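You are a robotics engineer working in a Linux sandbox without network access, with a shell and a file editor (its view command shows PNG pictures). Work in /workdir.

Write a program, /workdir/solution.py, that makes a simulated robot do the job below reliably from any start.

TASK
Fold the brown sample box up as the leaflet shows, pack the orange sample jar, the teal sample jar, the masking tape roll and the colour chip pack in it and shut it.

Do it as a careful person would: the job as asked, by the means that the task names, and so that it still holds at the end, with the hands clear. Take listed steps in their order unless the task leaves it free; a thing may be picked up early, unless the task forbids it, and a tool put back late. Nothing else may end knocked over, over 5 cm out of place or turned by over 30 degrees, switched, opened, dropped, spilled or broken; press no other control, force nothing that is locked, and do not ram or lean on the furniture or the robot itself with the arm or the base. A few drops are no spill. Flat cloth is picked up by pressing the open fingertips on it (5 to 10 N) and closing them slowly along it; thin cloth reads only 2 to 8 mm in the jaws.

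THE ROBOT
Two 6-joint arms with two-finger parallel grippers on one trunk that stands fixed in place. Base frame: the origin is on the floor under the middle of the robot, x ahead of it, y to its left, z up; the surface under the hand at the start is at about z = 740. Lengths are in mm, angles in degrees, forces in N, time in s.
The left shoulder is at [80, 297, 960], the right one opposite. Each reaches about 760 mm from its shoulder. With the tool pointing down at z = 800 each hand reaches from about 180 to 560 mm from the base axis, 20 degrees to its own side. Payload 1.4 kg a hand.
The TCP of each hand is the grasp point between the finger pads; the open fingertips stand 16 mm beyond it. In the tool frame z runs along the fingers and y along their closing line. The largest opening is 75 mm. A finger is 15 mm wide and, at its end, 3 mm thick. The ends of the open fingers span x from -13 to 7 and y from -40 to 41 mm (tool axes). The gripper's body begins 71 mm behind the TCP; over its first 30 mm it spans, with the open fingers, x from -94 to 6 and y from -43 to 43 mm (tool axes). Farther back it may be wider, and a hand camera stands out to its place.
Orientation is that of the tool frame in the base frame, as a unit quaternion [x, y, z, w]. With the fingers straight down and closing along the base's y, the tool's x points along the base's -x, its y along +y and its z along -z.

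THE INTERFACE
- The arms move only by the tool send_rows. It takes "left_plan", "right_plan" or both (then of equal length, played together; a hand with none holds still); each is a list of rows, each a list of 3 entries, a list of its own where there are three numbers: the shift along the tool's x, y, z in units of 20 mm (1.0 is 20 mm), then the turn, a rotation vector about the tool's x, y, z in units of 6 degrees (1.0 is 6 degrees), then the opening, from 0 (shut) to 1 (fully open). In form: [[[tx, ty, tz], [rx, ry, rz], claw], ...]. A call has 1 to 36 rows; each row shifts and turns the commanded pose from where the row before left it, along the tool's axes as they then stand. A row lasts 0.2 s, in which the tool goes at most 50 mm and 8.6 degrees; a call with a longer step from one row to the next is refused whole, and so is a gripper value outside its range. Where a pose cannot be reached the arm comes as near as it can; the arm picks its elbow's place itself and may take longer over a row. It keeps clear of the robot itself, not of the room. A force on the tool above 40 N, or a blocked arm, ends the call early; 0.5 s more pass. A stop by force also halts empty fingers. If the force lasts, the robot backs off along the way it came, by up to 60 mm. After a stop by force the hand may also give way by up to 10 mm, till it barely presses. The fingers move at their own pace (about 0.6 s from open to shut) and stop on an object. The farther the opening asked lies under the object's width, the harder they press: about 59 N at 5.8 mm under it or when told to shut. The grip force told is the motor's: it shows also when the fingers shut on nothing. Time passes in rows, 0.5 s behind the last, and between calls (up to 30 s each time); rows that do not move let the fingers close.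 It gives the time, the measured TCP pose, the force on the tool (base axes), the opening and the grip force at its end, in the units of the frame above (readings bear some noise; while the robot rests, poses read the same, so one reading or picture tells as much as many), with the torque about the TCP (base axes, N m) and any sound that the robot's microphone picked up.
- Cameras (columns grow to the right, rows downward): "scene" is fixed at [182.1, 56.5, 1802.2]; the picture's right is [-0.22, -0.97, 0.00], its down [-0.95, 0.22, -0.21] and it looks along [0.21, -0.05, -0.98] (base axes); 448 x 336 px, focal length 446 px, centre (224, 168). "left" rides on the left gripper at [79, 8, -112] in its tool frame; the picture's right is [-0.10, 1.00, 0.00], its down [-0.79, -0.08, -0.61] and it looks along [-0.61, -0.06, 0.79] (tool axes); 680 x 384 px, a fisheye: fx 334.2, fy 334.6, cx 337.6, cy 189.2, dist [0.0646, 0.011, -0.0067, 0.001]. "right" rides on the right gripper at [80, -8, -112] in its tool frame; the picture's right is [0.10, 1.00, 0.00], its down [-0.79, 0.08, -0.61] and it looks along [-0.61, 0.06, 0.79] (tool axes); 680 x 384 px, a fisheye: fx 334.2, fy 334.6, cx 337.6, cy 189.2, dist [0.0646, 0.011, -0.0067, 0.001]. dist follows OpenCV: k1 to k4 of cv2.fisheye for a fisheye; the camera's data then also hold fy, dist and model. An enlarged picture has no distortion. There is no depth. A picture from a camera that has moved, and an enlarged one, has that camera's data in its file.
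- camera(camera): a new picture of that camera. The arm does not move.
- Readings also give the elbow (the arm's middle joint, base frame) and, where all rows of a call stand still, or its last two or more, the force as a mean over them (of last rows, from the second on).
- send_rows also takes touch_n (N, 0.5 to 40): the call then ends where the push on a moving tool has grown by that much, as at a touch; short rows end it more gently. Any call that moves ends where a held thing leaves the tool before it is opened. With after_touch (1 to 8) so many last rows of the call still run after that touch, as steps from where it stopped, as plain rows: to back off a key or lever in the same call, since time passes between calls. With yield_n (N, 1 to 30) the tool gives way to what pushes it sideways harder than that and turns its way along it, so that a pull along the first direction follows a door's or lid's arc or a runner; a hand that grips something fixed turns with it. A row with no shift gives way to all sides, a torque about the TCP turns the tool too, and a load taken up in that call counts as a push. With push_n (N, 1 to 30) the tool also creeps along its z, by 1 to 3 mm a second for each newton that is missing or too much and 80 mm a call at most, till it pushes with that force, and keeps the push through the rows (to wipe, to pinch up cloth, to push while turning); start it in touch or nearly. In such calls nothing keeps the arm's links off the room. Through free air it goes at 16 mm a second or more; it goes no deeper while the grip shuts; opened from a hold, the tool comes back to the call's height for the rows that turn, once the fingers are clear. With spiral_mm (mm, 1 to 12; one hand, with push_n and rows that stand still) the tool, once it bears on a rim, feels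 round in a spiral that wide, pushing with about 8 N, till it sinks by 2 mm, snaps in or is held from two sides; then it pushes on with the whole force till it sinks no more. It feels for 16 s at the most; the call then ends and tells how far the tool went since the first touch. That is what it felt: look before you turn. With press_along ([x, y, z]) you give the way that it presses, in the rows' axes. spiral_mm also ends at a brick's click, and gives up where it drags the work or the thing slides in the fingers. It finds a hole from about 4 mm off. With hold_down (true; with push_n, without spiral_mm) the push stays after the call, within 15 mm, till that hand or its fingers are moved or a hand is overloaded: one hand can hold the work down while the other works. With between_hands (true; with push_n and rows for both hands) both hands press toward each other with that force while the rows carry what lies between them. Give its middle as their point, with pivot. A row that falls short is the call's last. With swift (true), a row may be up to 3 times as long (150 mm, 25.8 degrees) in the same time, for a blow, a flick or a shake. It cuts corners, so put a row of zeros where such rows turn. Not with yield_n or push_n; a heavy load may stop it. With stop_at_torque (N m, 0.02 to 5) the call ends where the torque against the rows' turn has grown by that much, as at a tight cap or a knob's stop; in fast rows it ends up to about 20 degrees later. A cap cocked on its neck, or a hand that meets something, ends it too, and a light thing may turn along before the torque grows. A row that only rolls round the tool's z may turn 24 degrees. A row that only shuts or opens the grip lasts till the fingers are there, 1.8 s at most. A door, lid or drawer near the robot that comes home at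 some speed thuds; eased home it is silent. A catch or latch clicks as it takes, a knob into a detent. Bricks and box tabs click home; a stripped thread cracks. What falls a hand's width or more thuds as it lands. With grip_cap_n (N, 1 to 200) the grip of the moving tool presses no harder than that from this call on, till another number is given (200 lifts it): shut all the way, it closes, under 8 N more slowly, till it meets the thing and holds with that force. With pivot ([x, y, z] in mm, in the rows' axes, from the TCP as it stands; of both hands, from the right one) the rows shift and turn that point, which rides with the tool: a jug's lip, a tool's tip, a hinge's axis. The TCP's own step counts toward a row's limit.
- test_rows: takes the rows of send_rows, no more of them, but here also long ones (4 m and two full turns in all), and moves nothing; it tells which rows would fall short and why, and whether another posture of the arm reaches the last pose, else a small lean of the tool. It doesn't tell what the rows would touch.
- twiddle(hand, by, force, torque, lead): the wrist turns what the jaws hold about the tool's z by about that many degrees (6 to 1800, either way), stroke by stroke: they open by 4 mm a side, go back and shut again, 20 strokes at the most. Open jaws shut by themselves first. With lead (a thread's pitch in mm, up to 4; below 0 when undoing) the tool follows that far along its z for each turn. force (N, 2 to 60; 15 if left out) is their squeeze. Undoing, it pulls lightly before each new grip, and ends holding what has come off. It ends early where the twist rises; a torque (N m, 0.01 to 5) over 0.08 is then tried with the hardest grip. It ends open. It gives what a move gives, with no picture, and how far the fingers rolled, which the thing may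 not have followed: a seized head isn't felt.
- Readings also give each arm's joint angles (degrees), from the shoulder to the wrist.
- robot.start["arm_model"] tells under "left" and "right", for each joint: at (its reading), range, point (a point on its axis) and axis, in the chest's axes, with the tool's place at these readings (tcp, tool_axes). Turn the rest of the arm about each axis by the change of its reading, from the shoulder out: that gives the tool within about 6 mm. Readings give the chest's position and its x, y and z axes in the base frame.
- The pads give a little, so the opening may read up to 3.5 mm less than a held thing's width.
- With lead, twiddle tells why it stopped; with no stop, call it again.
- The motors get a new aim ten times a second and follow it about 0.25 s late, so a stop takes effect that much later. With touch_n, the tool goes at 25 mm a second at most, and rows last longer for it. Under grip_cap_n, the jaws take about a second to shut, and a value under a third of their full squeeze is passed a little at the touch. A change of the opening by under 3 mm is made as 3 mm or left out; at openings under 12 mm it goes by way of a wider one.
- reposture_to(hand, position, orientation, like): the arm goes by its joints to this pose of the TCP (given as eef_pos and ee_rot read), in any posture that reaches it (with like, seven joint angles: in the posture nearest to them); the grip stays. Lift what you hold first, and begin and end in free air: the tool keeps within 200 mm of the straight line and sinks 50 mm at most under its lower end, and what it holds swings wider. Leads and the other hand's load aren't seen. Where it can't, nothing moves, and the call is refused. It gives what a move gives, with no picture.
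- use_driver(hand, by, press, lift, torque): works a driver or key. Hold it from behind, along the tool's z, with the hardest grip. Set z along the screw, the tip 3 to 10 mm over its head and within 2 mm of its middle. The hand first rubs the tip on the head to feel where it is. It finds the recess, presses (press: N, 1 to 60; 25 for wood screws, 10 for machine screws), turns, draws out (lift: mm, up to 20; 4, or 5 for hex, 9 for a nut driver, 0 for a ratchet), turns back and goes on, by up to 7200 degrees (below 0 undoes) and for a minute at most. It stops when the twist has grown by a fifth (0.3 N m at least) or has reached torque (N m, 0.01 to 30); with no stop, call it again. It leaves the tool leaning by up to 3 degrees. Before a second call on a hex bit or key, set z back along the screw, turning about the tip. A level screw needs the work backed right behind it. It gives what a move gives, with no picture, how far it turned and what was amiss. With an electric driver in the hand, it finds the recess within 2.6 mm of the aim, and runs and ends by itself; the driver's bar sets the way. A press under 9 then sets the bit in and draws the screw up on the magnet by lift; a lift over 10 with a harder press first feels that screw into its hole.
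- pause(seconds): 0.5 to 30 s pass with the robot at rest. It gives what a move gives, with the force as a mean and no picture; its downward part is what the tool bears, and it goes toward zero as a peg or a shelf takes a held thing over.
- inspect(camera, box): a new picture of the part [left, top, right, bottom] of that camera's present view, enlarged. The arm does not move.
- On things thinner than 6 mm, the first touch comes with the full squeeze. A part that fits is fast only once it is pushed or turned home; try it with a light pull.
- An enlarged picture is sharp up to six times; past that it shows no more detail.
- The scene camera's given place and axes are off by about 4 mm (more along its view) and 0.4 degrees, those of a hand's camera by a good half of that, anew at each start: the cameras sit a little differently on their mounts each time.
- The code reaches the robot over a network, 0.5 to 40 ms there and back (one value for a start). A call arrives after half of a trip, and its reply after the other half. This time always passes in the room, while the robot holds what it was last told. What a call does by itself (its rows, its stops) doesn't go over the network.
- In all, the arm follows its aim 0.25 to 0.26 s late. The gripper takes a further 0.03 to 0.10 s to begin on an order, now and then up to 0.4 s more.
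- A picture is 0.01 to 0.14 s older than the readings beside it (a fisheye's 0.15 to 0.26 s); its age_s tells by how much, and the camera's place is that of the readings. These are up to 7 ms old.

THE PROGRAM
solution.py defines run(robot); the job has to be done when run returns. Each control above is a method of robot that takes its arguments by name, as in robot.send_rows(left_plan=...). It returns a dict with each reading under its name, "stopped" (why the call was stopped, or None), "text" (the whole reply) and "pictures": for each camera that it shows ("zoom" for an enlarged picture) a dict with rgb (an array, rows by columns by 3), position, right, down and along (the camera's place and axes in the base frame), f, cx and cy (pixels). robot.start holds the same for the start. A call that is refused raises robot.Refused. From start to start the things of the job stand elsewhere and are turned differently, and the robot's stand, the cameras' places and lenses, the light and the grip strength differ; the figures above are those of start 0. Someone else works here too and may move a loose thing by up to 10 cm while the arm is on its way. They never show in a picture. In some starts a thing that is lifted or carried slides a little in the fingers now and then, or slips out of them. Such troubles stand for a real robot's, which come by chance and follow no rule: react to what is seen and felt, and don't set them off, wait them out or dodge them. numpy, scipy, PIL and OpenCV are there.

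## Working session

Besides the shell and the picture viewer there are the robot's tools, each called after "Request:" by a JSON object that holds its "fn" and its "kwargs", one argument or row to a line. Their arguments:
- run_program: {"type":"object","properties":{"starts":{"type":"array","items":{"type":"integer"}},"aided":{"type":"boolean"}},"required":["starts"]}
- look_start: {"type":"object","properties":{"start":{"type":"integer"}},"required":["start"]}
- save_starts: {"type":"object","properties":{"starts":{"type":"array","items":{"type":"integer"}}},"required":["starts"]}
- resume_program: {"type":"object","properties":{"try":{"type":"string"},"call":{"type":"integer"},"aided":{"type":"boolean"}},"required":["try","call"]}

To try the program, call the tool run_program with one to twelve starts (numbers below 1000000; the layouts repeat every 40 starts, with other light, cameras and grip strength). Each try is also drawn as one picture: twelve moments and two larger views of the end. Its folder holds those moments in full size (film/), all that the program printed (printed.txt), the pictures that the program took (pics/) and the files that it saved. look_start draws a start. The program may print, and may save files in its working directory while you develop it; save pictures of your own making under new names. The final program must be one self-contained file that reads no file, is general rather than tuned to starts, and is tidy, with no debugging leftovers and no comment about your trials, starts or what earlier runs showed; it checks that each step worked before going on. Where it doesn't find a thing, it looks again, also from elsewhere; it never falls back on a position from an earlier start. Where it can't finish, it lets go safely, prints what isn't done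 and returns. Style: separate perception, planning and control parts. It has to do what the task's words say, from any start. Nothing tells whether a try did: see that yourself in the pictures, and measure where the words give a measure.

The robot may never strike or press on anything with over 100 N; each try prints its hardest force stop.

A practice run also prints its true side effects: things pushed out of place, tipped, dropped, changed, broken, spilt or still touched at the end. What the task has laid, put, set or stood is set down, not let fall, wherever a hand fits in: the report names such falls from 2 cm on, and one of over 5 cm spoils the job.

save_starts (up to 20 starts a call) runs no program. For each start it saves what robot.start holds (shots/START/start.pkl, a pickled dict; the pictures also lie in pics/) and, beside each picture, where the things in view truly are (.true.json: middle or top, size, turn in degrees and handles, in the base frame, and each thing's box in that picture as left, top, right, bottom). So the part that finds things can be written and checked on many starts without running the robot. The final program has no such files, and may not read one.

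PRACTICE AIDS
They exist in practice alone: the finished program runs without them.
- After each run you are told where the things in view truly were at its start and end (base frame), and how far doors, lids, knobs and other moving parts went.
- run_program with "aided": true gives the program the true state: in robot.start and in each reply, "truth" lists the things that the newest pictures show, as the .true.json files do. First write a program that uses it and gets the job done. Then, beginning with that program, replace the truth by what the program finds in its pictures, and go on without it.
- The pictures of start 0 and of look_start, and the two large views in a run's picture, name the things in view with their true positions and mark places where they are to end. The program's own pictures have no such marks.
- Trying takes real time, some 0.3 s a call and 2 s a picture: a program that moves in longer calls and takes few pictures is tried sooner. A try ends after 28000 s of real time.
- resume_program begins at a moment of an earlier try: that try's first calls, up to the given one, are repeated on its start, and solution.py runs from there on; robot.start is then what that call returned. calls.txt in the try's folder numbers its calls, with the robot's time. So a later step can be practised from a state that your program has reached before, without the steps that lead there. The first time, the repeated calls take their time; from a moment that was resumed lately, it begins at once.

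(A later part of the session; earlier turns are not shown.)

```bash
cd /workdir && cat fin/f_job.py
```

```text
# ---------------------------------------------------------------- the job

ROUGH_TURNS = ((0, 0, 0), (55, 0, 20), (-55, 0, -20), (0, -25, 0), (0, 20, 0))
FINE_TURNS = ((0, 0, 35), (0, 0, -35), (90, 0, -30), (-90, 0, 30), (90, 15, 20), (-90, 15, -20), (20, -20, 0))


class Job:
    def __init__(self, robot):
        self.rig = Rig(robot)
        self.arms = self.rig.arms
        self.scene = View(robot.start['pictures']['scene'])
        self.box = self.table = None
        self.things = things_to_pack()

    # ------------------------------------------------------------ moving and looking

    def other(self, hand):
        return self.arms['left' if hand == 'right' else 'right']

    def go(self, hand, T, jaws=OPEN):
        """Takes a hand through free air to a pose; false if it was stopped on the way."""
        arm = self.arms[hand]
        self.rig.anchor(hand)
        try:
            self.rig.perform(hand, route(arm, self.box, T, None if arm.load else jaws))
        except Stopped:
            self.withdraw(hand)
            return False
        self.rig.anchor(hand)
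        return True

    def park(self, hand):
        if gap(self.arms[hand].goal.T, PARK[hand])[0] > 30:
            self.go(hand, PARK[hand])

    def withdraw(self, hand):
        """Stops pressing, lets go of the box and backs away."""
        arm = self.arms[hand]
        for aside in (0, 30, 30):
            T = arm.at
            with contextlib.suppress(Stopped):
                return self.rig.perform(hand, Move(T, lead=0, jaws=None if arm.load else min(arm.width + 20, OPEN)),
                                        Move(eased(hand, pose(30 * Z + aside * SIDE[hand] * Y) @ T @ pose(-40 * Z)), stride=15))
        raise Failure(f'the {hand} hand is caught')

    def rating(self, plan):
        return plan.rating(self.arms[plan.hand].calibration.offset)

    def best(self, plans):
        return max(plans, key=self.rating)

    def act(self, planner, *arguments):
        """Carries out the best of a planner's plans, after a last look from where it begins, and gives it if that worked."""
        for _ in range(3):
            plan = self.best(planner(self.box, *arguments))
            hand, arm = plan.hand, self.arms[plan.hand]
            if plan.room(arm.calibration.offset) < -2:
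                raise Failure(f'the {hand} arm cannot reach the box where it lies')
            if self.go(hand, plan.steps[0].T, plan.steps[0].jaws):
                fit = Sight(self.rig.look(hand)).refine(self.box, spread=MEASURED, radii=(12, 8, 5, 3, 2))
                if len(fit.found) < 20:
                    return self.carry_out(plan)
                if fit.share() > 0.55:
                    plan.shift(fit.box.B @ inv(self.box.B))
                    return self.carry_out(plan)
            if self.other(hand).goal.wrench.any():
                break
            self.observe(hand)
        return None

    def carry_out(self, plan):
        try:
            self.rig.perform(plan.hand, *plan.moves)
        except Stopped:
            self.withdraw(plan.hand)
            return None
        self.box = self.box.changed(**plan.outcome)
        return plan

    def work(self, forecast, planner, *arguments):
        """Acts, after moving the box if it lies badly for that."""
        self.make_room(lambda box: [planner(box, *arguments)], forecast)
        return self.act(planner, *arguments)

    def observe(self, hand, *loose, **ranges):
        """Measures the box's place and its loose creases; after a picture that is unclear or surprises, also from elsewhere."""
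        arm, used, earlier, angles = self.arms[hand], [], [], {}
        loose = list(dict.fromkeys([*ranges, *loose]))
        way = lambda T: unit(apply(T, arm.calibration.mount[:3, 3]) - self.box.at(0, 0))
        for attempt in range(5):
            if attempt == 2 and not earlier and not self.other(hand).goal.wrench.any():
                self.overlook()
            looks = plan_looks(arm, self.box, self.other(hand), loose)
            looks = [T for T in looks if all(way(T) @ way(U) < cos(25) for U in used)] or looks[attempt:]
            if not looks:
                break
            used.append(looks[0])
            self.go(hand, looks[0])
            sight = Sight(self.rig.look(hand))
            fit = sight.locate(self.box, loose, ranges, earlier)
            if fit.firm:
                self.box = self.box.changed(box_pose(*fit.box.place))
                earlier.append((sight, fit.box.B))
                clear = {name: fit.box.angles[name] for name in loose if fit.spread(name) < 3 and fit.share(name) > 0.5}
                expected = (all(abs(fit.box.angles[name] - self.box.angles[name]) < 10 for name in ranges)
                            and all(name in clear for name in list(ranges)[:1]))
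                angles = clear if expected or len(earlier) > 1 else angles
                if expected or len(earlier) == 3 or all(name in angles for name in ranges):
                    break
        if not earlier:
            raise Failure('the box could not be made out')
        self.box = self.box.changed(swings=(), **angles)

    def overlook(self):
        """Finds the box anew with the scene camera."""
        for hand in SIDE:
            self.park(hand)
        brown, self.scene = self.scene.brown, self.rig.look('scene')
        self.scene.brown = brown
        sight = Sight(self.scene)
        self.box = sight.seek_place(sight.seek_place(self.box, 200, 50, 4), 15, 5, 1.5)

    def calibrate(self, hand, turns, doubt):
        """Looks at the flat blank with the wrist turned in several ways."""
        arm, views = self.arms[hand], []
        calibration = arm.calibration
        calibration.begin(self.box, doubt)
        for turn in turns:
            known = len(calibration.samples)
            for T in plan_looks(arm, self.box, self.other(hand), turns=[turn], heights=(100, 130) if known > 1 else (160,))[:1]:
                self.go(hand, T)
                views.append(self.rig.look(hand))
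                sight = Sight(views[-1])
                fit = sight.locate_flat(self.box, known < 2)
                if fit.share() < 0.6:
                    fit = sight.locate_flat(self.box, known >= 2)
                if fit.share() > 0.6:
                    if known > 2 and gap(fit.box.B, self.box.B)[0] > 20:
                        calibration.begin(fit.box, 20)
                    self.box = calibration.add(views[-1], fit)
                    arm.goal = Step(arm.at)
        for view in views:
            view.T = chain(hand, view.q + calibration.offset) @ calibration.mount
        return views

    def make_room(self, now, soon=lambda box: []):
        """Moves the box, if need be, to where the arms can do all that one forecast lists, and much of another."""
        turnable = max(self.box.angles['near'], self.box.angles['far']) > 60
        for _ in range(3):
            B = choose_place(self.box, self.table, now(self.box), soon(self.box), self.arms, turnable)
            if B is None:
                return
            self.release('left')
            self.release('right', park=False)
            if self.act(plan_carry if turnable else plan_drag, B):
                self.box = self.box.changed(B)
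            self.observe('right', 'near', 'far')

    def release(self, hand, park=True):
        arm = self.arms[hand]
        if arm.at[2, 3] < TABLE + 75 or arm.goal.wrench.any():
            self.withdraw(hand)
        if park:
            self.park(hand)

    def let_go(self):
        for hand in (*SIDE, *SIDE):
            with contextlib.suppress(Failure):
                self.release(hand)

    # ------------------------------------------------------------ the steps

    def survey(self):
        self.box = find_blank(self.scene)[0]
        self.park('left')
        views = self.calibrate('right', ROUGH_TURNS, 12)
        if len(self.arms['right'].calibration.samples) < 3:
            for hand in SIDE:
                self.park(hand)
            self.box = find_blank(self.rig.look('scene'))[0]
            views += self.calibrate('right', ROUGH_TURNS, 12)
        self.park('right')
        self.table = Table(views + [self.scene, self.rig.look('scene')])
        self.scene.brown = self.scene.card_colour(find_blank(self.scene)[0])
        self.make_room(forecast_walls, lambda box: [plan_crease(box, 'near')])
        self.calibrate('right', FINE_TURNS, 5)
        self.park('right')
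        self.calibrate('left', ROUGH_TURNS + FINE_TURNS[:4], 2)
        self.park('left')
        if min(len(arm.calibration.samples) for arm in self.arms.values()) < 4:
            raise Failure('the blank could not be made out')
        self.observe('right')

    def stand(self, forecast, name, least, held):
        """Folds a panel that lies on the table until it rests at an angle."""
        for _ in range(9):
            angle = self.box.angles[name]
            if angle >= least:
                return
            if angle < 12:
                self.work(forecast, plan_crease, name)
            elif angle < 45 or held < 135:
                self.work(forecast, plan_stand, name, held)
            elif self.work(forecast, plan_overfold, name, held):
                held, least = held + 6, least - 1.5
            self.observe('right', *branch(name), **{name: (-4, 112)})
        if self.box.angles[name] < least - 4:
            raise Failure(f'the {name} panel would not stay up')

    def fold_sides(self):
        for side in ('far', 'near'):
            self.stand(forecast_walls, side, 86, 148)

    def fold_ears(self):
        self.stand(forecast_ears, 'inner', 12, 43)
        for ear in EARS:
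            for held in (146, 146, 149, 152, None):
                self.observe('right', *branch(PANELS[ear][0]), **{ear: (-44, 120)})
                if self.box.angles[ear] >= (80 if held else 75):
                    break
                if not held:
                    raise Failure(f'the {ear} would not stay in')
                self.work(forecast_ears, plan_ear, ear, held)

    def pinned(self, planner):
        """The left hand acts while the right one holds the box down."""
        self.make_room(lambda box: [plan_pin(box), planner(box)], forecast_front)
        self.park('right')
        self.observe('left')
        self.park('left')
        if self.act(plan_pin):
            self.act(planner)
        self.release('left')
        self.release('right', park=False)

    def fold_front(self):
        """Raises the front wall, rolls it over the ears and presses it till both of its tabs have clicked."""
        clicks = self.rig.clicks
        for _ in range(8):
            if self.box.angles['front'] < 38:
                self.pinned(plan_raise_front)
            elif self.box.angles['front'] < 80 or self.box.angles['inner'] < 150:
                self.pinned(plan_roll_over)
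            else:
                self.work(forecast_front, plan_lock)
            self.observe('right', *EARS[:2], front=(0, 68), inner=(0, 136))
            if self.rig.clicks >= clicks + 2 and self.box.angles['front'] > 84:
                self.box = self.box.changed(**DOUBLED)
                return
        raise Failure('the front wall did not lock')

    def fold_wings(self):
        for wing in ('far wing', 'near wing'):
            self.stand(forecast_wings, wing, 85, 149)

    def fold_flap(self):
        self.stand(forecast_wings, 'flap', 48, 100)

    def raise_lid(self):
        for _ in range(3):
            self.make_room(forecast_lid)
            self.park('right')
            self.observe('left')
            if self.act(plan_hold) and self.arms['left'].width > 4:
                self.observe('right', 'lid', 'flap', 'back')
                for _ in range(2):
                    if self.box.angles['back'] < 28:
                        self.act(plan_lift_lid)
                        self.observe('right', 'lid', 'flap', back=(0, 70))
                if self.box.angles['back'] > 20:
                    self.act(plan_push_lid)
            self.release('left')
            self.observe('right', 'flap', back=(0, 80), lid=(-5, 30))
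            if self.box.angles['back'] + self.box.angles['lid'] > 45:
                return
        raise Failure('the back wall would not stay up')

    def notice(self, hand, things, middle, reach):
        """Takes a picture from where a hand is, notes where it shows things, and gives those."""
        view, seen = self.rig.look(hand), []
        for thing in things:
            merit, T = seek_thing(view, thing, self.box, middle, reach)
            if merit > 0.66:
                thing.T = T
                seen.append(thing)
        return seen

    def find(self, thing):
        """Looks for a thing where it was last, on the tray, in the box, and where the scene camera suggests."""
        tray = np.r_[self.table.tray.mean(0), TABLE]
        places = [tray, self.box.at(0, 0)] if thing.T is None else [thing.T[:3, 3], tray, self.box.at(0, 0)]
        for yaw in (0, 70, -70):
            for place in places:
                poses = ((hand, look_pose(arm, self.box, place, (yaw, 0, 0), (150, 100, 200))) for hand, arm in self.arms.items())
                for hand, T in itertools.islice(((hand, T) for hand, T in poses if T is not None), 1):
                    self.park(self.other(hand).hand)
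                    self.go(hand, T)
                    if thing in self.notice(hand, [each for each in self.things if each is thing or each.T is None], place, 160):
                        return
            self.overlook()
            places = [seek_thing(self.scene, thing, self.box, (tray + self.box.at(0, 0)) / 2, 330)[1][:3, 3], *places[:3]]
        raise Failure(f'the {thing.name} was not found')

    def grips(self, thing):
        """The best plan to pick a thing up for each hand and pitch."""
        others = [other for other in self.things if other is not thing]
        return {(hand, pitch): self.best(plan_pick(self.box, hand, thing, pitch, others)) for hand in SIDE for pitch in PITCHES}

    def forecast_packing(self, box, things):
        for thing in things:
            ratings = {grip: self.rating(plan) for grip, plan in self.grips(thing).items()}
            yield [plan for (hand, pitch), rating in ratings.items() if rating >= min(3, max(ratings.values()))
                   for plan in plan_place(box, hand, thing, pitch, ())]

    def transfer(self, thing):
        """Picks a thing up, unless it is no longer where it was seen, and sets it down in the box."""
        others, grips, seen = [other for other in self.things if other is not thing], self.grips(thing), thing.T
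        placing = lambda hand, pitch: self.best(plan_place(self.box, hand, thing, pitch, others))
        hand, pitch = max(grips, key=lambda grip: min(self.rating(grips[grip]), self.rating(placing(*grip))))
        arm, plan = self.arms[hand], grips[hand, pitch]
        self.park(self.other(hand).hand)
        if not (self.go(hand, plan.steps[0].T, plan.steps[0].jaws) and self.notice(hand, [thing], seen[:3, 3], 50)):
            return
        if max(gap(seen, thing.T)) > 20:
            return
        plan.shift(thing.T @ inv(seen))
        if not self.carry_out(plan) or arm.width < EMPTY:
            return
        arm.load = thing
        try:
            for _ in range(3):
                if arm.load:
                    self.act(plan_place, hand, thing, pitch, others)
        except Dropped:
            pass
        finally:
            if arm.load:
                self.go(hand, plan.steps[0].T)
                self.rig.perform(hand, *set_down(thing, plan.steps[1].T)[1:])
        thing.T = pose([*apply(arm.at, TIP * Z)[:2], TABLE + CARD])
        return self.notice(hand, [thing], thing.T[:3, 3], 60)

    def pack(self):
        for thing in self.things:
            if thing.T is None:
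                self.find(thing)
        for index, thing in enumerate(self.things):
            for _ in range(6):
                if thing.lies_in(self.box):
                    break
                self.make_room(lambda box: self.forecast_packing(box, self.things[index:]))
                if not self.transfer(thing):
                    self.find(thing)
            if not thing.lies_in(self.box):
                raise Failure(f'the {thing.name} could not be put in the box')
        self.park('left')

    def watch_wedge(self):
        """Gives the left fingertips' place in the box's frame, as that hand's camera shows it."""
        fit = Sight(self.rig.look('left')).locate(self.box, ['lid', 'flap'], {'lid': (50, 86), 'flap': (40, 115)})
        if fit.share() < 0.4:
            raise Stopped('the tuck flap could not be made out')
        self.box = fit.box
        return apply(inv(fit.box.B) @ self.arms['left'].at, TIP * Z)

    def tuck_flap(self):
        """With the lid held ajar, the left hand bends the tuck flap in and comes down on top of the front wall."""
        frame, aim, force = self.box, np.array([125, 66.0]), 0
        self.rig.perform('left', Move(wedge(frame, 143, 70)))
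        for _ in range(10):
            self.rig.perform('left', Move(wedge(frame, *aim, force), stride=6))
            _, v, z = self.watch_wedge()
            if v < 78.5:
                return self.rig.perform('left', Move(wedge(frame, aim[0], aim[1] + 55 - z, force + 1, 4), lead=0))
            ahead = np.clip(v - 88, min(v - 76, 12), 22) * (z > 60 or v > 112)
            aim += [-ahead, 64 - z]
            force = np.interp(v - ahead, (76, 105), (4, 0))
        raise Stopped('the tuck flap would not go in')

    def close_lid(self, left, right):
        """The left hand is the box's backstop and the flap's guide while the right one folds the lid down."""
        arm, (dip, press, leave, reopen) = self.arms['left'], right.later
        self.box, v = left.box.changed(back=90, lid=90 - AJAR), left.box.B[:3, 1]
        stop = arm.goal
        self.rig.perform('left', Move(stop.T, lead=0), Move(pose(35 * v + 10 * Z) @ stop.T))
        try:
            self.tuck_flap()
        except Stopped:
            self.rig.perform('left', Move(wedge(left.box, 143, 70), Step(pose(35 * v + 10 * Z) @ stop.T, stop.jaws), stop, stride=12))
            return self.rig.perform('right', reopen)
        self.rig.perform('right', dip)
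        T = arm.at
        self.rig.perform('left', Move(pose(8 * v + 8 * Z) @ T, pose(25 * v + 50 * Z) @ T, stride=6))
        self.rig.perform('right', press, leave)

    def shut(self):
        for _ in range(4):
            self.make_room(forecast_closing)
            self.park('right')
            left = self.act(plan_backstop)
            right = left and self.act(plan_lower_lid)
            if right:
                with contextlib.suppress(Stopped):
                    self.close_lid(left, right)
            self.box = self.box.changed(swings=LID_SWINGS, **SHUT)
            self.let_go()
            self.observe('right', 'flap', back=(30, 94), lid=(0, 100))
            if self.box.is_shut():
                return
        raise Failure('the lid would not stay shut')

    def steps(self):
        return [(self.survey, 'finding the blank'), (self.fold_sides, 'folding the sides up'),
                (self.fold_ears, 'folding the ears in'), (self.fold_front, 'locking the front wall'),
                (self.fold_wings, 'folding the wings'), (self.fold_flap, 'folding the tuck flap'),
                (self.raise_lid, 'raising the back wall'), (self.pack, 'packing the things'), (self.shut, 'shutting the lid')]

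    def attempt(self, step):
        """Does a step; if it fails, lets go and takes it up once more from what the pictures then show."""
        try:
            step()
        except Failure:
            self.let_go()
            if self.table:
                self.observe('right', *(name for name in HINGES if name != 'top'))
            step()


def run(robot):
    job = Job(robot)
    steps = job.steps()
    for index, (step, _) in enumerate(steps):
        try:
            job.attempt(step)
        except Failure as failure:
            print(f'Stopped because {failure}. Not done: ' + ', '.join(name for _, name in steps[index:]) + '.')
            break
    job.let_go()
```

```bash
cd /workdir && cat fin/e_planning.py
```

```text
# ---------------------------------------------------------------- planning: the hand's way through the room

PARK = {'left': pose([270, 450, 1000], rot(Y, -15) @ DOWN), 'right': pose([250, -520, 1020], rot(Y, -15) @ DOWN)}


def outward(hand, point):
    """Level direction from an arm's shoulder to a point."""
    return unit([point[0] - 60, point[1] - 300 * SIDE[hand], 0])


def leant(hand, T, lean):
    """The pose with its fingers pointing farther away from the shoulder, their tips kept."""
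    tip = apply(T, [0, 0, TIP])
    return about(tip, np.cross(outward(hand, tip), Z), lean) @ T


def eased(hand, T):
    """The pose, leant as far as reaching it takes."""
    return next((leant(hand, T, lean) for lean in range(0, 50, 2) if solve_arm(hand, leant(hand, T, lean))[1] > 2), T)


def route(arm, box, T, jaws):
    """A move through free air to a pose, high enough to pass the box."""
    hand, A = arm.hand, arm.goal.T
    for clear in (90, 140, 190, 240, 290):
        up, over = (eased(hand, pose([*P[:2, 3], max(P[2, 3], TABLE + TIP + clear)], P[:3, :3])) for P in (A, T))
        first, last = joints(hand, up), joints(hand, over)
        across = []
        for s in np.linspace(0, 1, int(abs(last - first).max() / 8) + 3)[1:]:
            across.append(chain(hand, (1 - s) * first + s * last))
            across[-1][2, 3] = max(across[-1][2, 3], (1 - s) * up[2, 3] + s * over[2, 3])
        if box.clearance(np.array([hand_points(P, OPEN) for P in across])) > 12:
            break
    steps = [Step(up, dwell=int(up[2, 3] > A[2, 3] + 5))] + [Step(P, jaws) for P in across]
    steps[-1].dwell = 1
    return Move(*steps, Step(eased(hand, T), dwell=1), stride=35, turn=8)


class Plan:
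    """Moves of one hand that begin in free air, and some kept for later.

    `touches` are the panels that it is meant to meet, `outcome` the angles at which it should leave creases.
    """

    def __init__(self, hand, box, moves, touches=(), cost=0.0, outcome=(), things=(), later=()):
        self.hand, self.moves, self.later, self.cost = hand, moves, later, cost
        self.steps = [step for move in (*moves, *later) for step in move.steps]
        self.poses = np.array([step.T for step in self.steps])
        self.box, self.touches, self.outcome, self.things = box, touches, dict(outcome), things

    def swept(self):
        """Points on the hand all along the moves."""
        points, width = [], OPEN
        for move in self.moves:
            for step in move.steps:
                width = width if step.jaws is None else step.jaws
                points.append(hand_points(step.T, width))
            width = width if move.jaws is None else move.jaws
        return np.concatenate(points)

    def shortfall(self):
        """How much nearer than is safe the hand comes to other panels and things."""
        return max(0, 3 - self.box.clearance(self.swept, self.touches), *(3 - thing.clearance(self.swept) for thing in self.things))

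    def footprint(self):
        """Points round the part of the table that the hand comes down to."""
        low = np.r_[self.swept[self.swept[:, 2] < TABLE + 15], [self.box.at(0, 0)]]
        return low[np.unique([np.argmax(low @ [cos(way), sin(way), 0]) for way in range(0, 360, 45)])]

    def shift(self, D):
        self.box = self.box.changed(D @ self.box.B)
        for step in self.steps:
            step.T = D @ step.T

    def room(self, offset, shifts=np.eye(4)):
        """Room that the arm has along the plan, also if the box stood shifted."""
        poses = shifts[..., None, :, :] @ self.poses
        aims = poses + np.array([pose(2.5 * step.wrench[:3]) - np.eye(4) for step in self.steps])
        return np.minimum(room(self.hand, poses, offset), (body_clearance(aims) - 8) / 2).min(-1)

    def rating(self, offset, shifts=np.eye(4)):
        free = self.room(offset, shifts)
        return np.where(free > 0, np.minimum(free, 12), 3 * free - 20) - self.cost - 2 * self.shortfall


def look_pose(arm, box, target, turn, heights):
    """A pose in which a hand's camera sees a point between the fingers, or None if there is none with that turn."""
    hand, mount, (yaw, pitch, roll) = arm.hand, arm.calibration.mount, turn
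    for height, lean in itertools.product(heights, (0, 12, 24, 36, -12)):
        R = rot(Z, bearing(*outward(hand, target)[:2])) @ rot(Y, -lean) @ rot(Z, yaw) @ DOWN @ rot(X, roll) @ rot(Y, pitch)
        ray, eye = R @ [-sin(27), 0, cos(27)], R @ (mount[:3, 3] - TIP * Z)
        T = tip_pose(target - eye + ray * (TABLE + height + eye[2] - target[2]) / min(ray[2], -0.3), R)
        if arm.room(T) > 6 and (T @ mount)[0, 3] > PLATFORM and box.clearance(hand_points(T, OPEN)) > 25:
            return T
    return None


def plan_looks(arm, box, other, loose=(), turns=None, heights=(100, 160, 220)):
    """Poses from which a hand's camera measures the box well, best first."""
    hand, view, prior = arm.hand, copy.copy(arm.view), foreknowledge(loose, ADRIFT if turns else LEVEL)
    poses = box.poses()
    middle = lambda name: apply(poses[name], [*np.mean(PANELS[name][3], 0), 0])
    targets = [middle(name) for name in ('base', 'back', loose[0] if loose else 'front')]
    weights = np.array([1, 1, 1, 3, 3, 3] + [0.5 * (name in loose) for name in HINGES])
    found = []
    for target, turn in itertools.product(targets, turns or itertools.product((-90, -45, 0, 45, 90), (-20, 0, 22), (0,))):
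        T = look_pose(arm, box, target, turn, heights)
        if T is None or gap(T, other.goal.T)[0] < 260:
            continue
        view.T = T @ arm.calibration.mount
        J = Marks(view, box, every=3).jacobian()
        doubt = np.sqrt(weights @ np.diag(np.linalg.inv(2 * J.T @ J + prior)))
        found.append((doubt + 0.001 * abs(joints(hand, T) - joints(hand, arm.goal.T)).max(), T))
    return [T for _, T in sorted(found, key=lambda entry: entry[0])]


def rate_places(box, table, tasks, arms, shifts):
    """How well the arms could do all of some tasks, each a list of plans, if the box were shifted in given ways."""
    rating = np.full(len(shifts), 12.0)
    for plans in tasks:
        low = moved(plans[0].footprint(), shifts)
        pressed = moved(np.array([box.at(0, 0)] + [step.presses for step in plans[0].steps if step.presses is not None]), shifts)
        trespass = np.max([table.edge + 20 - pressed[..., 0].min(1), 12 - abs(low[..., 0].min(1) - table.edge),
                           table.trespass(low)], 0).clip(0)
        rating = np.minimum(rating, np.max([plan.rating(arms[plan.hand].calibration.offset, shifts) for plan in plans], 0) - trespass / 2)
    return rating


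def choose_place(box, table, now, soon, arms, turnable):
    """A better place for the box if the tasks to be done now call for one, with an eye to those that come soon."""
    def trespass(shifts):
        corners = box.corners()
        low = corners[corners[:, 2] < TABLE + 45]
        return np.max([table.edge + 3 - moved(corners[:4], shifts)[..., 0].min(1), table.right + 10 - moved(corners, shifts)[..., 1].min(1),
                       table.trespass(moved(np.r_[low, (low + np.roll(low, 1, 0)) / 2], shifts))], 0).clip(0)

    now, stay = [list(plans) for plans in now], np.eye(4)[None]
    present = (rate_places(box, table, now, arms, stay) - trespass(stay) / 2)[0]
    if present > 7:
        return None
    turns = np.arange(-30, 31, 5) if turnable else box.place[2:]
    places = np.array(list(itertools.product(np.arange(300, 540, 10), np.arange(-340, -40, 10), turns)))
    shifts = np.array([box_pose(*place) for place in places]) @ inv(box.B)
    outside = trespass(shifts)
    places, shifts, outside = (column[outside < outside.min() + 10] for column in (places, shifts, outside))
    rating = rate_places(box, table, now, arms, shifts) - outside / 2
    outlook = rate_places(box, table, [list(plans) for plans in soon], arms, shifts).clip(-30, 9)
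    best = np.argmax(rating + 0.3 * outlook - abs(places - box.place) @ [0.01, 0.01, 0.03])
    return box_pose(*places[best]) if rating[best] > present + 3 else None


def plan_drag(box, B):
    """Both fingertips press on the base and slide the box over the table; that cannot turn it."""
    shift, press = B[:3, 3] - box.B[:3, 3], 14
    slide = 0.62 * press * shift / (np.linalg.norm(shift) + 3)
    for spot, yaw, lean in itertools.product(((0, 0), (-25, -25), (-25, 25)), (0, 90, 180, -90), (0, 20)):
        point = box.at(*spot, CARD / 2)
        R = box.B[:3, :3] @ rot(Z, yaw) @ DOWN
        R = max((R @ rot(Y, way * lean) for way in (1, -1)), key=lambda R: R[:, 2] @ outward('right', point))
        first, last = tip_pose(point, R), tip_pose(point + shift, R)
        pushed = lambda T, force, dwell=0: Step(T, None, force - press * Z, apply(T, TIP * Z), dwell=dwell)
        yield Plan('right', box, [
            Move(Step(pose(65 * Z) @ first, 60)),
            Move(pose(4 * Z) @ first, settle=2),
            Move(pushed(first, 0), lead=0),
            Move(pushed(first, slide), pushed(last, slide, 2), stride=12),
            Move(pushed(last, 0), last, pose(65 * Z) @ last)], ['base'], cost=lean / 5)


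def grasp_pose(box, name, point, camera, lean=0):
    """Hand that comes down the face of a standing panel to take it between the pads."""
    P = box.poses()[name]
    normal = P[:3, 2]
    return tip_pose(apply(P, [*point, 0]), axes(-Z + normal * normal[2], camera * np.cross(Z, normal)) @ rot(Y, lean))


def plan_carry(box, B):
    """Takes a standing side between the pads and slides and turns the box by it."""
    for (side, su), v, camera, lean in itertools.product((('near', -1), ('far', 1)), (0, -30), (1, -1), (0, 15, -15)):
        if box.angles[side] > 60:
            T = grasp_pose(box, side, (su * 124, v), camera, lean)
            way = [blend(box.B, B, s) @ inv(box.B) @ T for s in (0.25, 0.5, 0.75, 1)]
            yield Plan('right', box, [
                Move(Step(T @ pose(-45 * Z), 36)), Move(T, settle=2, jaws=0),
                Move(*way, stride=12, turn=3, settle=2, jaws=36), Move(way[-1] @ pose(-45 * Z))],
                branch(side), abs(lean) / 5 + abs(v) / 30)


# ---------------------------------------------------------------- planning: folds

class Section:
    """Finger poses in a cut across a level crease: a runs inward from it, roll leans the hand inward."""

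    def __init__(self, box, name, along, camera, pitch=0):
        self.c, self.k = box.crease(name, along)
        self.n = np.cross(self.k, Z)
        _, point, axis, outline = PANELS[name]
        self.length = ((np.array(outline) - point) @ np.cross(Z, axis)[:2]).max()
        self.R = rot(self.n, pitch) @ axes(-Z, camera * self.k)
        self.inner = np.sign(self.R[:, 1] @ self.n)

    def spot(self, a, z=0.0):
        return self.c + a * self.n + (CARD / 2 + z) * Z

    def hand(self, tip, roll, width):
        """The pose with the inner fingertip at a point; for the outer one, give a negative width."""
        return tip_pose(tip, rot(self.k, roll) @ self.R, self.inner * width / 2)

    def stand(self, a, roll, width, z=0.0):
        return self.hand(self.spot(a, z), roll, width)

    def on_panel(self, angle, radius, off=0.0):
        return self.c + rot(self.k, angle) @ (off * Z - radius * self.n)

    def edge(self, angle):
        return self.length * cos(angle), self.length * sin(angle)


def sections(box, name):
    """The cuts at which the right hand may take a panel, each with its cost."""
    along = -238 if 'wing' in name else 0 if name in ('near', 'far') else -15
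    for camera, pitch in itertools.product((1, -1), (0, 10, -10)):
        yield Section(box, name, along, camera, pitch), abs(pitch) / 2


def pinch(cut, angle, roll, press, moment):
    """One fingertip sits in the crease, the other takes the panel's edge, and the hand rolls inward."""
    lean, flat = -2.8, angle < 8
    reach, height = cut.edge(angle)
    wide, width = min(OPEN, reach + 15), cut.edge(angle - lean)[0] - 4.5
    at = cut.spot(-10 if angle < 4 else 3)
    jaws = lambda r: width - 3.2 * flat * (int(r > 5) + int(r > 22))
    return width, [
        Move(Step(cut.stand(9, lean, wide, height + 22), wide)),
        Move(cut.stand(9, lean, wide, 3), stride=12, settle=1.5),
        Move(Step(cut.stand(9, lean, wide), None, -19 * Z, at, dwell=1), lead=0, gauged=True),
        Move(Step(cut.stand(-1, lean, width + 2), None, -19 * Z + 2 * cut.n, at), lead=0, jaws=width, jerky=True),
        Move(*(Step(cut.stand(-2.5, r, width + 2), jaws(r), -press * Z + 3 * cut.n, cut.spot(-2.5), cut.k * moment * min(1, r / 23))
               for r in np.linspace(0, roll, 7)[1:]), turn=4, lead=0.7)]


def plan_crease(box, name):
    """Gives a flat panel its first bend."""
    for (cut, cost), roll in itertools.product(sections(box, name), (41, 35)):
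        width, moves = pinch(cut, box.angles[name], roll, 18, 350)
        moves[-1].wait = 4
        moves.append(Move(Step(cut.stand(-2.5, 0.7 * roll, width + 16), width + 16, -5 * Z, cut.spot(-2.5), dwell=2),
                          cut.stand(5.5, 0.5 * roll, width + 24, 12), Step(cut.stand(7, 0, OPEN, 50), OPEN), turn=4))
        yield Plan('right', box, moves, branch(name) + lineage(name)[1:2], cost + (41 - roll), {name: rest_angle(roll + 2)})


def sprung_back(box, name, held):
    """The angles after a panel was held over; far over, a side's ears are bent back by the blank."""
    return {name: rest_angle(held) - 2, **{ear: min(box.angles[ear], 135 - held) for ear in branch(name) if ear in EARS}}


def plan_stand(box, name, held):
    """Closes a pinch on a bent panel into a clamp, and holds it over toward an angle."""
    angle, moment = box.angles[name], 300
    for (cut, cost), last in itertools.product(sections(box, name), {held - 90, min(held - 90, 42), min(held - 90, 28)}):
        roll = min(25, last)
        width, moves = pinch(cut, angle, roll, 16, moment)
        depth = cut.edge(angle + 2.5)[1]
        steps = [Step(cut.stand(-2.5, roll, width + 2), width, -4 * Z, cut.spot(-2.5), cut.k * moment)]
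        for w in (35, 22, 12, 3):
            turned = roll + bearing(w, depth) + np.degrees(np.arcsin(CARD / np.hypot(w, depth)))
            radius = cut.length - np.sqrt(w * w + depth * depth - CARD ** 2)
            steps.append(Step(cut.hand(cut.on_panel(turned, radius, CARD / 2), roll, w), 0, -3 * Z, cut.c, cut.k * moment))
        steps[-1].dwell = 3
        clamp = lambda r, out=0: cut.hand(cut.on_panel(90 + r, radius + out), r, 0)
        rest = max(rest_angle(90 + last) - 90, -8)
        moves += [Move(*steps, stride=30),
                  Move(*(Step(clamp(r), 0, -4 * Z, cut.c, cut.k * moment) for r in np.linspace(roll, last, 4)[1:]), wait=10),
                  Move(*(Step(clamp(r), 0, -2 * Z, cut.c) for r in np.linspace(last, rest, 5)[1:]), jaws=50),
                  Move(clamp(rest, 45))]
        short = held - 90 - last
        yield Plan('right', box, moves, branch(name) + lineage(name)[1:2], cost + 4 * (short > 0) + short / 10, sprung_back(box, name, 90 + last))


def plan_overfold(box, name, held):
    """One fingertip pins the parent while the other pushes the standing panel over toward it."""
    press = 24
    for (cut, cost), roll in itertools.product(sections(box, name), (41, 36, 30)):
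        a = min(58, cut.length + 8, 70 - cut.edge(box.angles[name])[0])
        pin, radius = cut.spot(a), a * sin(roll) / sin(135 - roll)

        def touch(angle):
            d = cut.on_panel(angle, radius, 1) - pin
            return bearing(-d @ cut.n, d[2]), np.linalg.norm(d)

        def rolled(w):
            """No farther than keeps the outer fingertip on the panel."""
            return min(roll, np.degrees(np.arccos((a * a + w * w - (cut.length - 7) ** 2) / (2 * a * w))))

        last = touch(135)[1] - 3
        moves = [
            Move(Step(cut.stand(a, 3, OPEN, cut.length + 8), OPEN)),
            Move(cut.stand(a, 3, OPEN, 3), stride=15, settle=1.5),
            Move(Step(cut.stand(a, 3, OPEN), None, -press * Z, pin), lead=0),
            Move(*(Step(cut.stand(a, r, OPEN), None, -press * Z + 7 * r / roll * cut.n, pin, cut.k * 4 * r)
                   for r in np.linspace(3, rolled(OPEN), 4)[1:]), turn=4, lead=0.7),
            Move(*(Step(cut.stand(a, rolled(w), w - 2), w, -press * Z + 9 * cut.n, pin, cut.k * 150)
                   for w in np.linspace(OPEN, last, int((OPEN - last) / 3.5) + 1)[1:]))]
        for r, w in (touch(angle) for angle in np.linspace(135, held, 3)[1:]):
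            moves.append(Move(Step(cut.stand(a, r, w), w - 3, -(press + 4) * Z + 9 * cut.n, cut.spot(radius + 5), dwell=2), turn=2))
        moves[-1].wait = 10
        moves.append(Move(*(Step(cut.stand(a, r, w), w, -press * Z, pin) for r, w in ((roll, last + 4), (30, 52), (25, 62), (18, OPEN))),
                          Step(cut.stand(a, 5, OPEN), OPEN, -10 * Z, pin), cut.stand(a, 3, OPEN, 5), cut.stand(a, 3, OPEN, 70)))
        yield Plan('right', box, moves, branch(name) + lineage(name)[1:2], cost + (41 - roll) / 2, sprung_back(box, name, held))


def plan_ear(box, name, held):
    """Clamps an ear from above and twists it round its crease, then sets its side upright again."""
    side, start, press = PANELS[name][0], box.angles[name], 7
    su, sv = np.sign(np.mean(PANELS[name][3], 0))
    c, k = box.crease(name)
    middle = box.at(su * 85, sv * 30)
    for camera, lean, ahead in itertools.product((1, -1), (0, 12, -12), (0, 10, 20)):
        T = grasp_pose(box, name, (su * 124, sv * 120), camera, lean)
        if T[:3, 0] @ (T[:3, 3] - c) > 0:
            T = grasp_pose(box, name, (su * 124, sv * 130), camera, lean)
        turned = lambda angle, tilt=min(box.angles[side], 87): box.carried(name, T, **{name: angle, side: tilt})
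        first, rest = start + ahead, rest_angle(held)
        yield Plan('right', box, [
            Move(Step(turned(first, box.angles[side]) @ pose([0, 0, -40]), 36 + ahead)),
            Move(turned(first, box.angles[side]), settle=1, jaws=0),
            Move(*(Step(turned(a), 0, -press * Z, middle, k * 90 * (a > first)) for a in np.linspace(first, held, 18)),
                 turn=8, wait=10),
            Move(*(Step(turned(a), 0, -press * Z * (a > rest + 5), middle) for a in np.linspace(held, rest, 6)[1:]), turn=8),
            Move(Step(turned(rest, 95), 0, -5 * Z, dwell=2), jaws=36),
            Move(turned(rest, 92) @ pose([0, 0, -45]))], [name, side], abs(lean) / 4 + ahead / 8, {name: rest - 2})


def plan_pin(box):
    """The shut right hand presses the base to the table."""
    spot = box.at(-20, -58, CARD / 2)
    for lean in (0, 12):
        R = box.B[:3, :3] @ rot(X, 10) @ rot(Y, -lean) @ DOWN
        yield Plan('right', box, [
            Move(Step(tip_pose(spot + 65 * Z, R), 0)),
            Move(tip_pose(spot + 3 * Z, R), settle=1.5),
            Move(Step(tip_pose(spot, R), 0, -25 * Z, spot), lead=0)], ['base'], lean / 4)


def plan_raise_front(box):
    """The left hand's lower finger slips under the tongue and swings it up about the front crease."""
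    for pitch in (10, 0, 20):
        cut = Section(box, 'front', 0, -1, pitch)

        def under(a, z, inward=0, up=0):
            return Step(cut.hand(cut.spot(a, z), -45, -45), 45, inward * cut.n + up * Z, cut.spot(a, z))

        def arc(angle, force=4.5):
            radius = np.interp(angle, (5, 40), (96, 88))
            return under(-radius * cos(angle), radius * sin(angle), force * sin(angle) + cos(angle), force * cos(angle))

        yield Plan('left', box, [
            Move(under(-122, 40)),
            Move(under(-122, 3), settle=1.5),
            Move(under(-97, 3, 1), stride=10),
            Move(*map(arc, (8, 16, 25, 35, 45, 55, 65, 75, 85, 95, 103)), stride=12, wait=8),
            Move(arc(85, 0), arc(70, 0), arc(55, 0), under(-95, 85), under(-115, 95), stride=15)],
            branch('front'), abs(pitch - 10) / 5, {'front': 50})


DOUBLED = {'front': 90, 'inner': 180, 'near': 90, 'far': 90, **dict.fromkeys(EARS[:2], 90)}


def astride(box, pitch, a, z, roll, width, inward=0, down=0):
    """A step of the left hand over the near end of the front wall, given by its inner fingertip."""
    cut = Section(box, 'front', -57, -1, pitch)
    return Step(cut.hand(cut.spot(a, z), roll, width), width, inward * cut.n - down * Z, cut.spot(a, z))


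def plan_roll_over(box):
    """The outer finger stands the front wall up while the inner one rolls its top and the inner wall over the ears.

    The hand ends holding the doubled wall lightly. Its later moves shift the tabs across their slots.
    """
    for pitch in (33, 28):
        at = functools.partial(astride, box, pitch)
        squeeze = lambda width: [Move(at(11.5, 22, 0, 13, 0, 3), lead=0), Move(at(8, 22, 0, width, 0, 5), lead=0, wait=1)]
        yield Plan('left', box, [
            Move(at(-90, 120, -45, 56)), Move(at(-75, 68, -45, 56), settle=2),
            Move(at(-45, 68, -45, 56, 1), at(-5, 72, -45, 56, 2), at(35, 72, -45, 56, 3), stride=10),
            Move(at(34, 53, -30, 42, 3, 2), at(27, 40, -15, 30, 2, 2), at(20, 28, 0, 22, 1, 1), stride=8, turn=4),
            *squeeze(9.2)], branch('front') + ['base', 'near', *EARS[:2]], 33 - pitch, DOUBLED,
            later=squeeze(8.7) + squeeze(9.6) + squeeze(8))


def plan_lock(box):
    """Beside the left hand, the shut right hand presses on the far end of the doubled wall's ridge."""
    ridge, left = box.at(76, 81, 56), astride(box, 20, 8, 22, 0, 9).T
    for yaw, roll, pitch in itertools.product((-135, -110, -90, 90, 110, 135), (0, 12, 24), (0, 10)):
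        T = tip_pose(ridge, box.B[:3, :3] @ rot(X, roll) @ rot(Y, -pitch) @ rot(Z, yaw) @ DOWN)
        crowding = max(0, 20 - min(hands_apart(P, left) for P in (T, pose(45 * Z) @ T, pose(-70 * Z) @ T)))
        press = lambda force: Move(Step(T, 0, -force * Z, ridge), lead=0)
        yield Plan('right', box, [Move(Step(pose(45 * Z) @ T, 0)), Move(pose(4 * Z) @ T, settle=1), *map(press, (14, 22, 28))],
                   branch('front') + ['far', *EARS[:2]], crowding + abs(abs(yaw) - 90) / 15 + roll / 12 + pitch / 5, later=[press(34)])


# ---------------------------------------------------------------- planning: the lid

AJAR = 27
SHUT = {'back': 89, 'lid': 92, 'flap': 87}
LID_SWINGS = [{'back': back, 'lid': lid, 'flap': 60} for back, lid in ((45, 10), (50, 30), (50, 50), (65, 55), (75, 65), (85, 75))]


def plan_hold(box):
    """The left hand clamps the front wall and keeps the box on the table."""
    for along, pitch in ((0, 25), (0, 20), (-15, 30), (-25, 35)):
        cut = Section(box, 'front', along, -1, pitch)
        T = cut.hand(cut.spot(3.4, 25), 0, 0)
        yield Plan('left', box, [Move(Step(T @ pose(-45 * Z), 40)), Move(T, settle=1.5, jaws=0),
                                 Move(Step(T, 0, -8 * Z), lead=0)], branch('front') + list(EARS[:2]), abs(pitch - 25) / 3)


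def plan_lift_lid(box):
    """Takes the tuck flap between the pads and swings the lid and the back wall up by it."""
    for camera, lean, top in itertools.product((1, -1), (0, 10, -10, 20, -20), (84, 76, 68)):
        T = grasp_pose(box, 'flap', (-10, -326), camera, lean)
        swung = lambda angle: box.carried('flap', T, back=angle)
        rest = rest_angle(top) - 5
        yield Plan('right', box, [
            Move(Step(T @ pose(-40 * Z), 36)), Move(T, settle=1.5, jaws=0),
            Move(*map(swung, np.linspace(box.angles['back'], top, 12)[1:]), wait=10),
            Move(*map(swung, np.linspace(top, rest, 5)[1:]), jaws=36), Move(swung(rest) @ pose(-40 * Z))],
            branch('back'), abs(lean) / 10 + (84 - top) / 3, {'back': rest})


def plan_push_lid(box):
    """The shut right hand pushes the lid from behind, till the back wall stands and the lid's own crease has given."""
    def behind(total, radius=135, force=0, off=0):
        P = box.changed(back=min(total, 90), lid=max(total - 90, 0)).poses()['lid']
        tip, tilt = apply(P, [0, -139.3 - radius, -3.5 - off]), np.interp(total, (70, 90, 110, 130), (55, 50, 40, 30))
        return Step(tip_pose(tip, box.B[:3, :3] @ rot(X, tilt) @ rot(Y, -pitch) @ DOWN), 0, force * P[:3, 2], tip)

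    start = box.angles['back'] + box.angles['lid']
    for pitch in (20, 10, 30):
        yield Plan('right', box, [
            Move(behind(start - 3, 215, off=12)),
            Move(behind(start - 3, 175, off=4), behind(start), stride=15),
            Move(*(behind(total, force=2) for total in np.linspace(start, 122, 8)[1:]), stride=15, wait=10),
            Move(*map(behind, (110, 90, 70, 52)), behind(48, 215, off=12), stride=15)],
            branch('back'), abs(pitch - 20) / 5, {'back': 50, 'lid': 5})


def plan_backstop(box):
    """The left hand's lower fingertip stands on the table and its upper one keeps the box from sliding."""
    for pitch in (20, 10, 30):
        cut = Section(box, 'front', 0, -1, pitch)
        foot = cut.spot(-50, -CARD)
        T = cut.hand(foot, -45, -60)
        yield Plan('left', box, [
            Move(Step(pose(40 * Z - 25 * cut.n) @ T, 60)), Move(pose(3 * Z) @ T, stride=12, settle=1.5),
            Move(Step(T, 60, -14 * Z, foot), lead=0)], branch('front'), abs(pitch - 20) / 5)


def corner(box, pitch, opening, push=1.0, back=0):
    """The open right hand astride the lid's crease: its upper tip on the lid, its lower one behind the back wall."""
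    P, v = box.changed(back=90, lid=90 - opening).poses()['lid'], box.B[:3, 1]
    upper = apply(P, [0, -139.3 - 62, -CARD / 2])
    across = upper - box.at(0, -88.5, 40)
    R = (box.B[:3, :3] @ rot(X, min(bearing(across @ v, across[2]), 58))
         @ rot(Y, -pitch - np.interp(opening, (20, 70), (0, 10))) @ DOWN)
    return Step(tip_pose(upper - back * v, R, np.sign(R[:, 1] @ v) * (OPEN / 2 + 1)), OPEN, 6.1 * push * P[:3, 2], upper)


def plan_lower_lid(box):
    """Folds the lid down till the tuck flap hangs over the front wall.

    Its later moves dip the flap into the box, press the lid home and leave it, or else open it again.
    """
    behind = -86.6 - apply(inv(box.B) @ box.poses()['lid'], [[0, -139.3, 0], [0, -235, 0]])[:, 1].min()
    away = pose(30 * Z - 15 * box.B[:3, 1])
    for pitch in (10, 20, 0):
        at = functools.partial(corner, box, pitch)
        low = at(90, 0, behind + 8)
        yield Plan('right', box, [
            Move(Step(low.T @ pose(-80 * Z), OPEN)), Move(low, stride=15),
            Move(*map(at, (90, 75, 60, 47, 36)), at(AJAR, 0.6), stride=10, settle=2)],
            branch('back') + ['near', 'far', *EARS], abs(pitch - 10) / 5, later=[
                Move(at(18), at(10, 1.3), stride=5), Move(at(5, 1.3), at(0, 1.5), stride=5, wait=10),
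                Move(at(0, 0), away @ at(0).T, away @ away @ away @ at(0).T, stride=6),
                Move(*(at(opening, 0.5) for opening in (36, 47, 60, 75)), at(90, 0), at(90, 0, 60), stride=10)])


def wedge(box, v, z, inward=0, down=0):
    """The shut left hand with its inner face upright before the tuck flap."""
    tip = box.at(0, v, z)
    return Step(Section(box, 'front', 0, -1, 20).hand(tip, -20, 0), 0, -inward * box.B[:3, 1] - down * Z, tip)


def plan_wedge(box):
    yield Plan('left', box, [Move(wedge(box, 125, 66)), Move(wedge(box, 76, 60, 4))], list(PANELS))


# ---------------------------------------------------------------- planning: packing

PITCHES = (0, 20, 26, 32, -10)
GENTLE = 12


def grip_cost(hand, pitch):
    return max(pitch / 15, -pitch / 7) + 2 * (hand == 'right')


def grip_pose(thing, pitch):
    """The hand round a thing, closing across its width."""
    R = rot(Y, -pitch) @ DOWN
    return thing.T @ pose(13 * Z - R @ [-3, 0, TIP - 8], R)


def plan_pick(box, hand, thing, pitch, others):
    for turn in range(0, 360, 20 if thing.round else 180):
        T = grip_pose(thing.placed(thing.T @ pose(R=rot(Z, turn))), pitch)
        yield Plan(hand, box, [Move(Step(pose(60 * Z) @ T, thing.width + 22)), Move(T, stride=15, settle=1.5, jaws=0, grip=GENTLE),
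                               Move(Step(pose(60 * Z) @ T, thing.width), stride=15)], ['base'], grip_cost(hand, pitch), things=others)


def set_down(thing, T):
    release = thing.width + 12
    return [Move(pose(75 * Z) @ T), Move(pose(3 * Z) @ T, stride=15, settle=1.5),
            Move(Step(T, None, -1.5 * Z), lead=0, jaws=release, grip=GENTLE), Move(Step(T, release), pose(75 * Z) @ T, stride=15)]


def plan_place(box, hand, thing, pitch, others):
    for turn in range(0, 360, 20):
        T = grip_pose(thing.placed(box.B @ pose([*thing.spot, CARD / 2], rot(Z, turn))), pitch)
        yield Plan(hand, box, set_down(thing, T), ['base'], grip_cost(hand, pitch), things=others)


# ---------------------------------------------------------------- planning: what the arms will have to reach

def forecast_walls(box):
    up = box.changed(near=89, far=89)
    if box.angles['far'] < 60:
        return [plan_crease(box, 'far'), plan_stand(box.changed(far=18), 'far', 148)]
    return [plan_overfold(up.changed(near=78), 'near', 148), plan_crease(up, 'inner'), *forecast_ears(up)]


def forecast_ears(box):
    return [plan_raise_front(box), *(plan_ear(box, ear, 146) for ear in EARS if box.angles[ear] < 80)]


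def forecast_front(box):
    return [plan_pin(box), plan_roll_over(box.changed(front=50)), plan_lock(box.changed(**DOUBLED))]


def forecast_wings(box):
    up = box.changed(**{'near wing': 88, 'far wing': 88})
    tasks = [plan_crease(up, 'flap'), plan_stand(up.changed(flap=18), 'flap', 100)]
    if box.angles['far wing'] < 80:
        tasks.append(plan_stand(box.changed(**{'far wing': 18}), 'far wing', 149))
    if box.angles['near wing'] < 80:
        tasks += [plan_crease(box, 'near wing'), plan_overfold(up.changed(**{'near wing': 78}), 'near wing', 149)]
    return tasks


def forecast_lid(box):
    return [plan_hold(box), plan_lift_lid(box), plan_push_lid(box.changed(back=35))]


def forecast_closing(box):
    return [plan_backstop(box), plan_lower_lid(box), plan_wedge(box)]
```

Request:
{"fn": "resume_program", "kwargs": {
  "try": "067_start2",
  "call": 356,
  "aided": true
}}

```text
start 2: the program ran to its end; ended at 852 s after 66 calls; force stops 0; side effects: sample box front is still touched; sample box inner is still touched; picture: runs/081_start2/film.png
truly, at the start (base frame, mm): brown sample box middle [454.0, -108.0, 741.0], turned 174.0 degrees; orange sample jar middle [427.0, 251.0, 759.0], turned -94.0 degrees; brown sample box inside top [453.0, -110.0, 743.0], turned 174.0 degrees; teal sample jar middle [422.0, 175.0, 759.0], turned -94.0 degrees; masking tape roll middle [517.0, 242.0, 753.0], turned 176.0 degrees; colour chip pack middle [512.0, 167.0, 753.0], turned -94.0 degrees; brown sample box right side middle [336.0, -95.0, 741.0], turned to 0.0 degrees (shut 90.0, open 0.0); brown sample box right front ear middle [348.0, 16.0, 741.0], turned to -0.0 degrees (shut 90.0, open 0.0); brown sample box right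 back ear middle [324.0, -207.0, 741.0], turned to 0.0 degrees (shut 90.0, open 0.0); picking tray middle [473.0, 209.0, 747.0], turned -94.0 degrees; brown sample box front wall middle [466.0, 5.0, 741.0], turned to -0.0 degrees (shut 90.0, open 0.0); brown sample box wall top middle [469.0, 34.0, 741.0], turned to -0.0 degrees (shut 90.0, open 0.0); brown sample box inner wall middle [472.0, 64.0, 741.0], turned to -0.0 degrees (shut 90.0, open 0.0); brown sample box back wall middle [442.0, -221.0, 741.0], turned to -0.0 degrees (shut 90.0, open 0.0); brown sample box right lid wing middle [323.0, -320.0, 741.0], turned to 0.0 degrees (shut 90.0, open 0.0); folded teal t-shirt middle [514.0, 478.0, 792.0], turned -90.0 degrees
truly, at the end (base frame, mm): brown sample box middle [425.0, -168.0, 741.0], turned 180.0 degrees; orange sample jar middle [427.0, 251.0, 759.0], turned -94.0 degrees; brown sample box inside top [425.0, -170.0, 743.0], turned 180.0 degrees; teal sample jar middle [422.0, 175.0, 759.0], turned -94.0 degrees; masking tape roll middle [517.0, 242.0, 753.0], turned 176.0 degrees; colour chip pack middle [512.0, 167.0, 753.0], turned -94.0 degrees; brown sample box right front ear middle [362.0, -85.0, 769.0], turned to 90.0 degrees (shut 90.0, open 0.0); brown sample box wall top middle [425.0, -85.0, 797.0], turned to 50.1 degrees (shut 90.0, open 0.0); brown sample box inner wall middle [425.0, -91.0, 773.0], turned to 120.7 degrees (shut 90.0, open 0.0); brown sample box front wall middle [425.0, -82.0, 768.0], turned to 90.5 degrees (shut 90.0, open 0.0); brown sample box right back ear middle [361.0, -253.0, 769.0], turned to 86.9 degrees (shut 90.0, open 0.0); brown sample box right side middle [332.0, -168.0, 768.0], turned to 87.6 degrees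 (shut 90.0, open 0.0); brown sample box back wall middle [424.0, -281.0, 742.0], turned to 0.0 degrees (shut 90.0, open 0.0); brown sample box left back ear middle [488.0, -253.0, 769.0], turned to 86.5 degrees (shut 90.0, open 0.0); brown sample box left side middle [517.0, -168.0, 768.0], turned to 87.6 degrees (shut 90.0, open 0.0); brown sample box lid middle [424.0, -389.0, 742.0], turned to -0.0 degrees (shut 90.0, open 0.0)
truly, parts that move: brown sample box right side turns from 90 (shut) to 0 (open) degrees: 0 at the start, 0 to 143.2 on the way, 87.6 at the end; brown sample box right front ear turns from 90 (shut) to 0 (open) degrees: -0 at the start, -19.5 to 144.4 on the way, 90 at the end; brown sample box right back ear turns from 90 (shut) to 0 (open) degrees: 0 at the start, -19.5 to 146.3 on the way, 86.9 at the end; brown sample box front wall turns from 90 (shut) to 0 (open) degrees: -0 at the start, -0.2 to 91 on the way, 90.5 at the end; brown sample box wall top turns from 90 (shut) to 0 (open) degrees: -0 at the start, -0.3 to 54.3 on the way, 50.1 at the end; brown sample box inner wall turns from 90 (shut) to 0 (open) degrees: -0 at the start, -0 to 120.9 on the way, 120.7 at the end; brown sample box back wall turns from 90 (shut) to 0 (open) degrees: -0 at the start, -1.2 to 0.5 on the way, 0 at the end; brown sample box right lid wing turns from 90 (shut) to 0 (open) degrees: 0 at the start, 0 to 0.4 on the way, 0.4 at the end
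```

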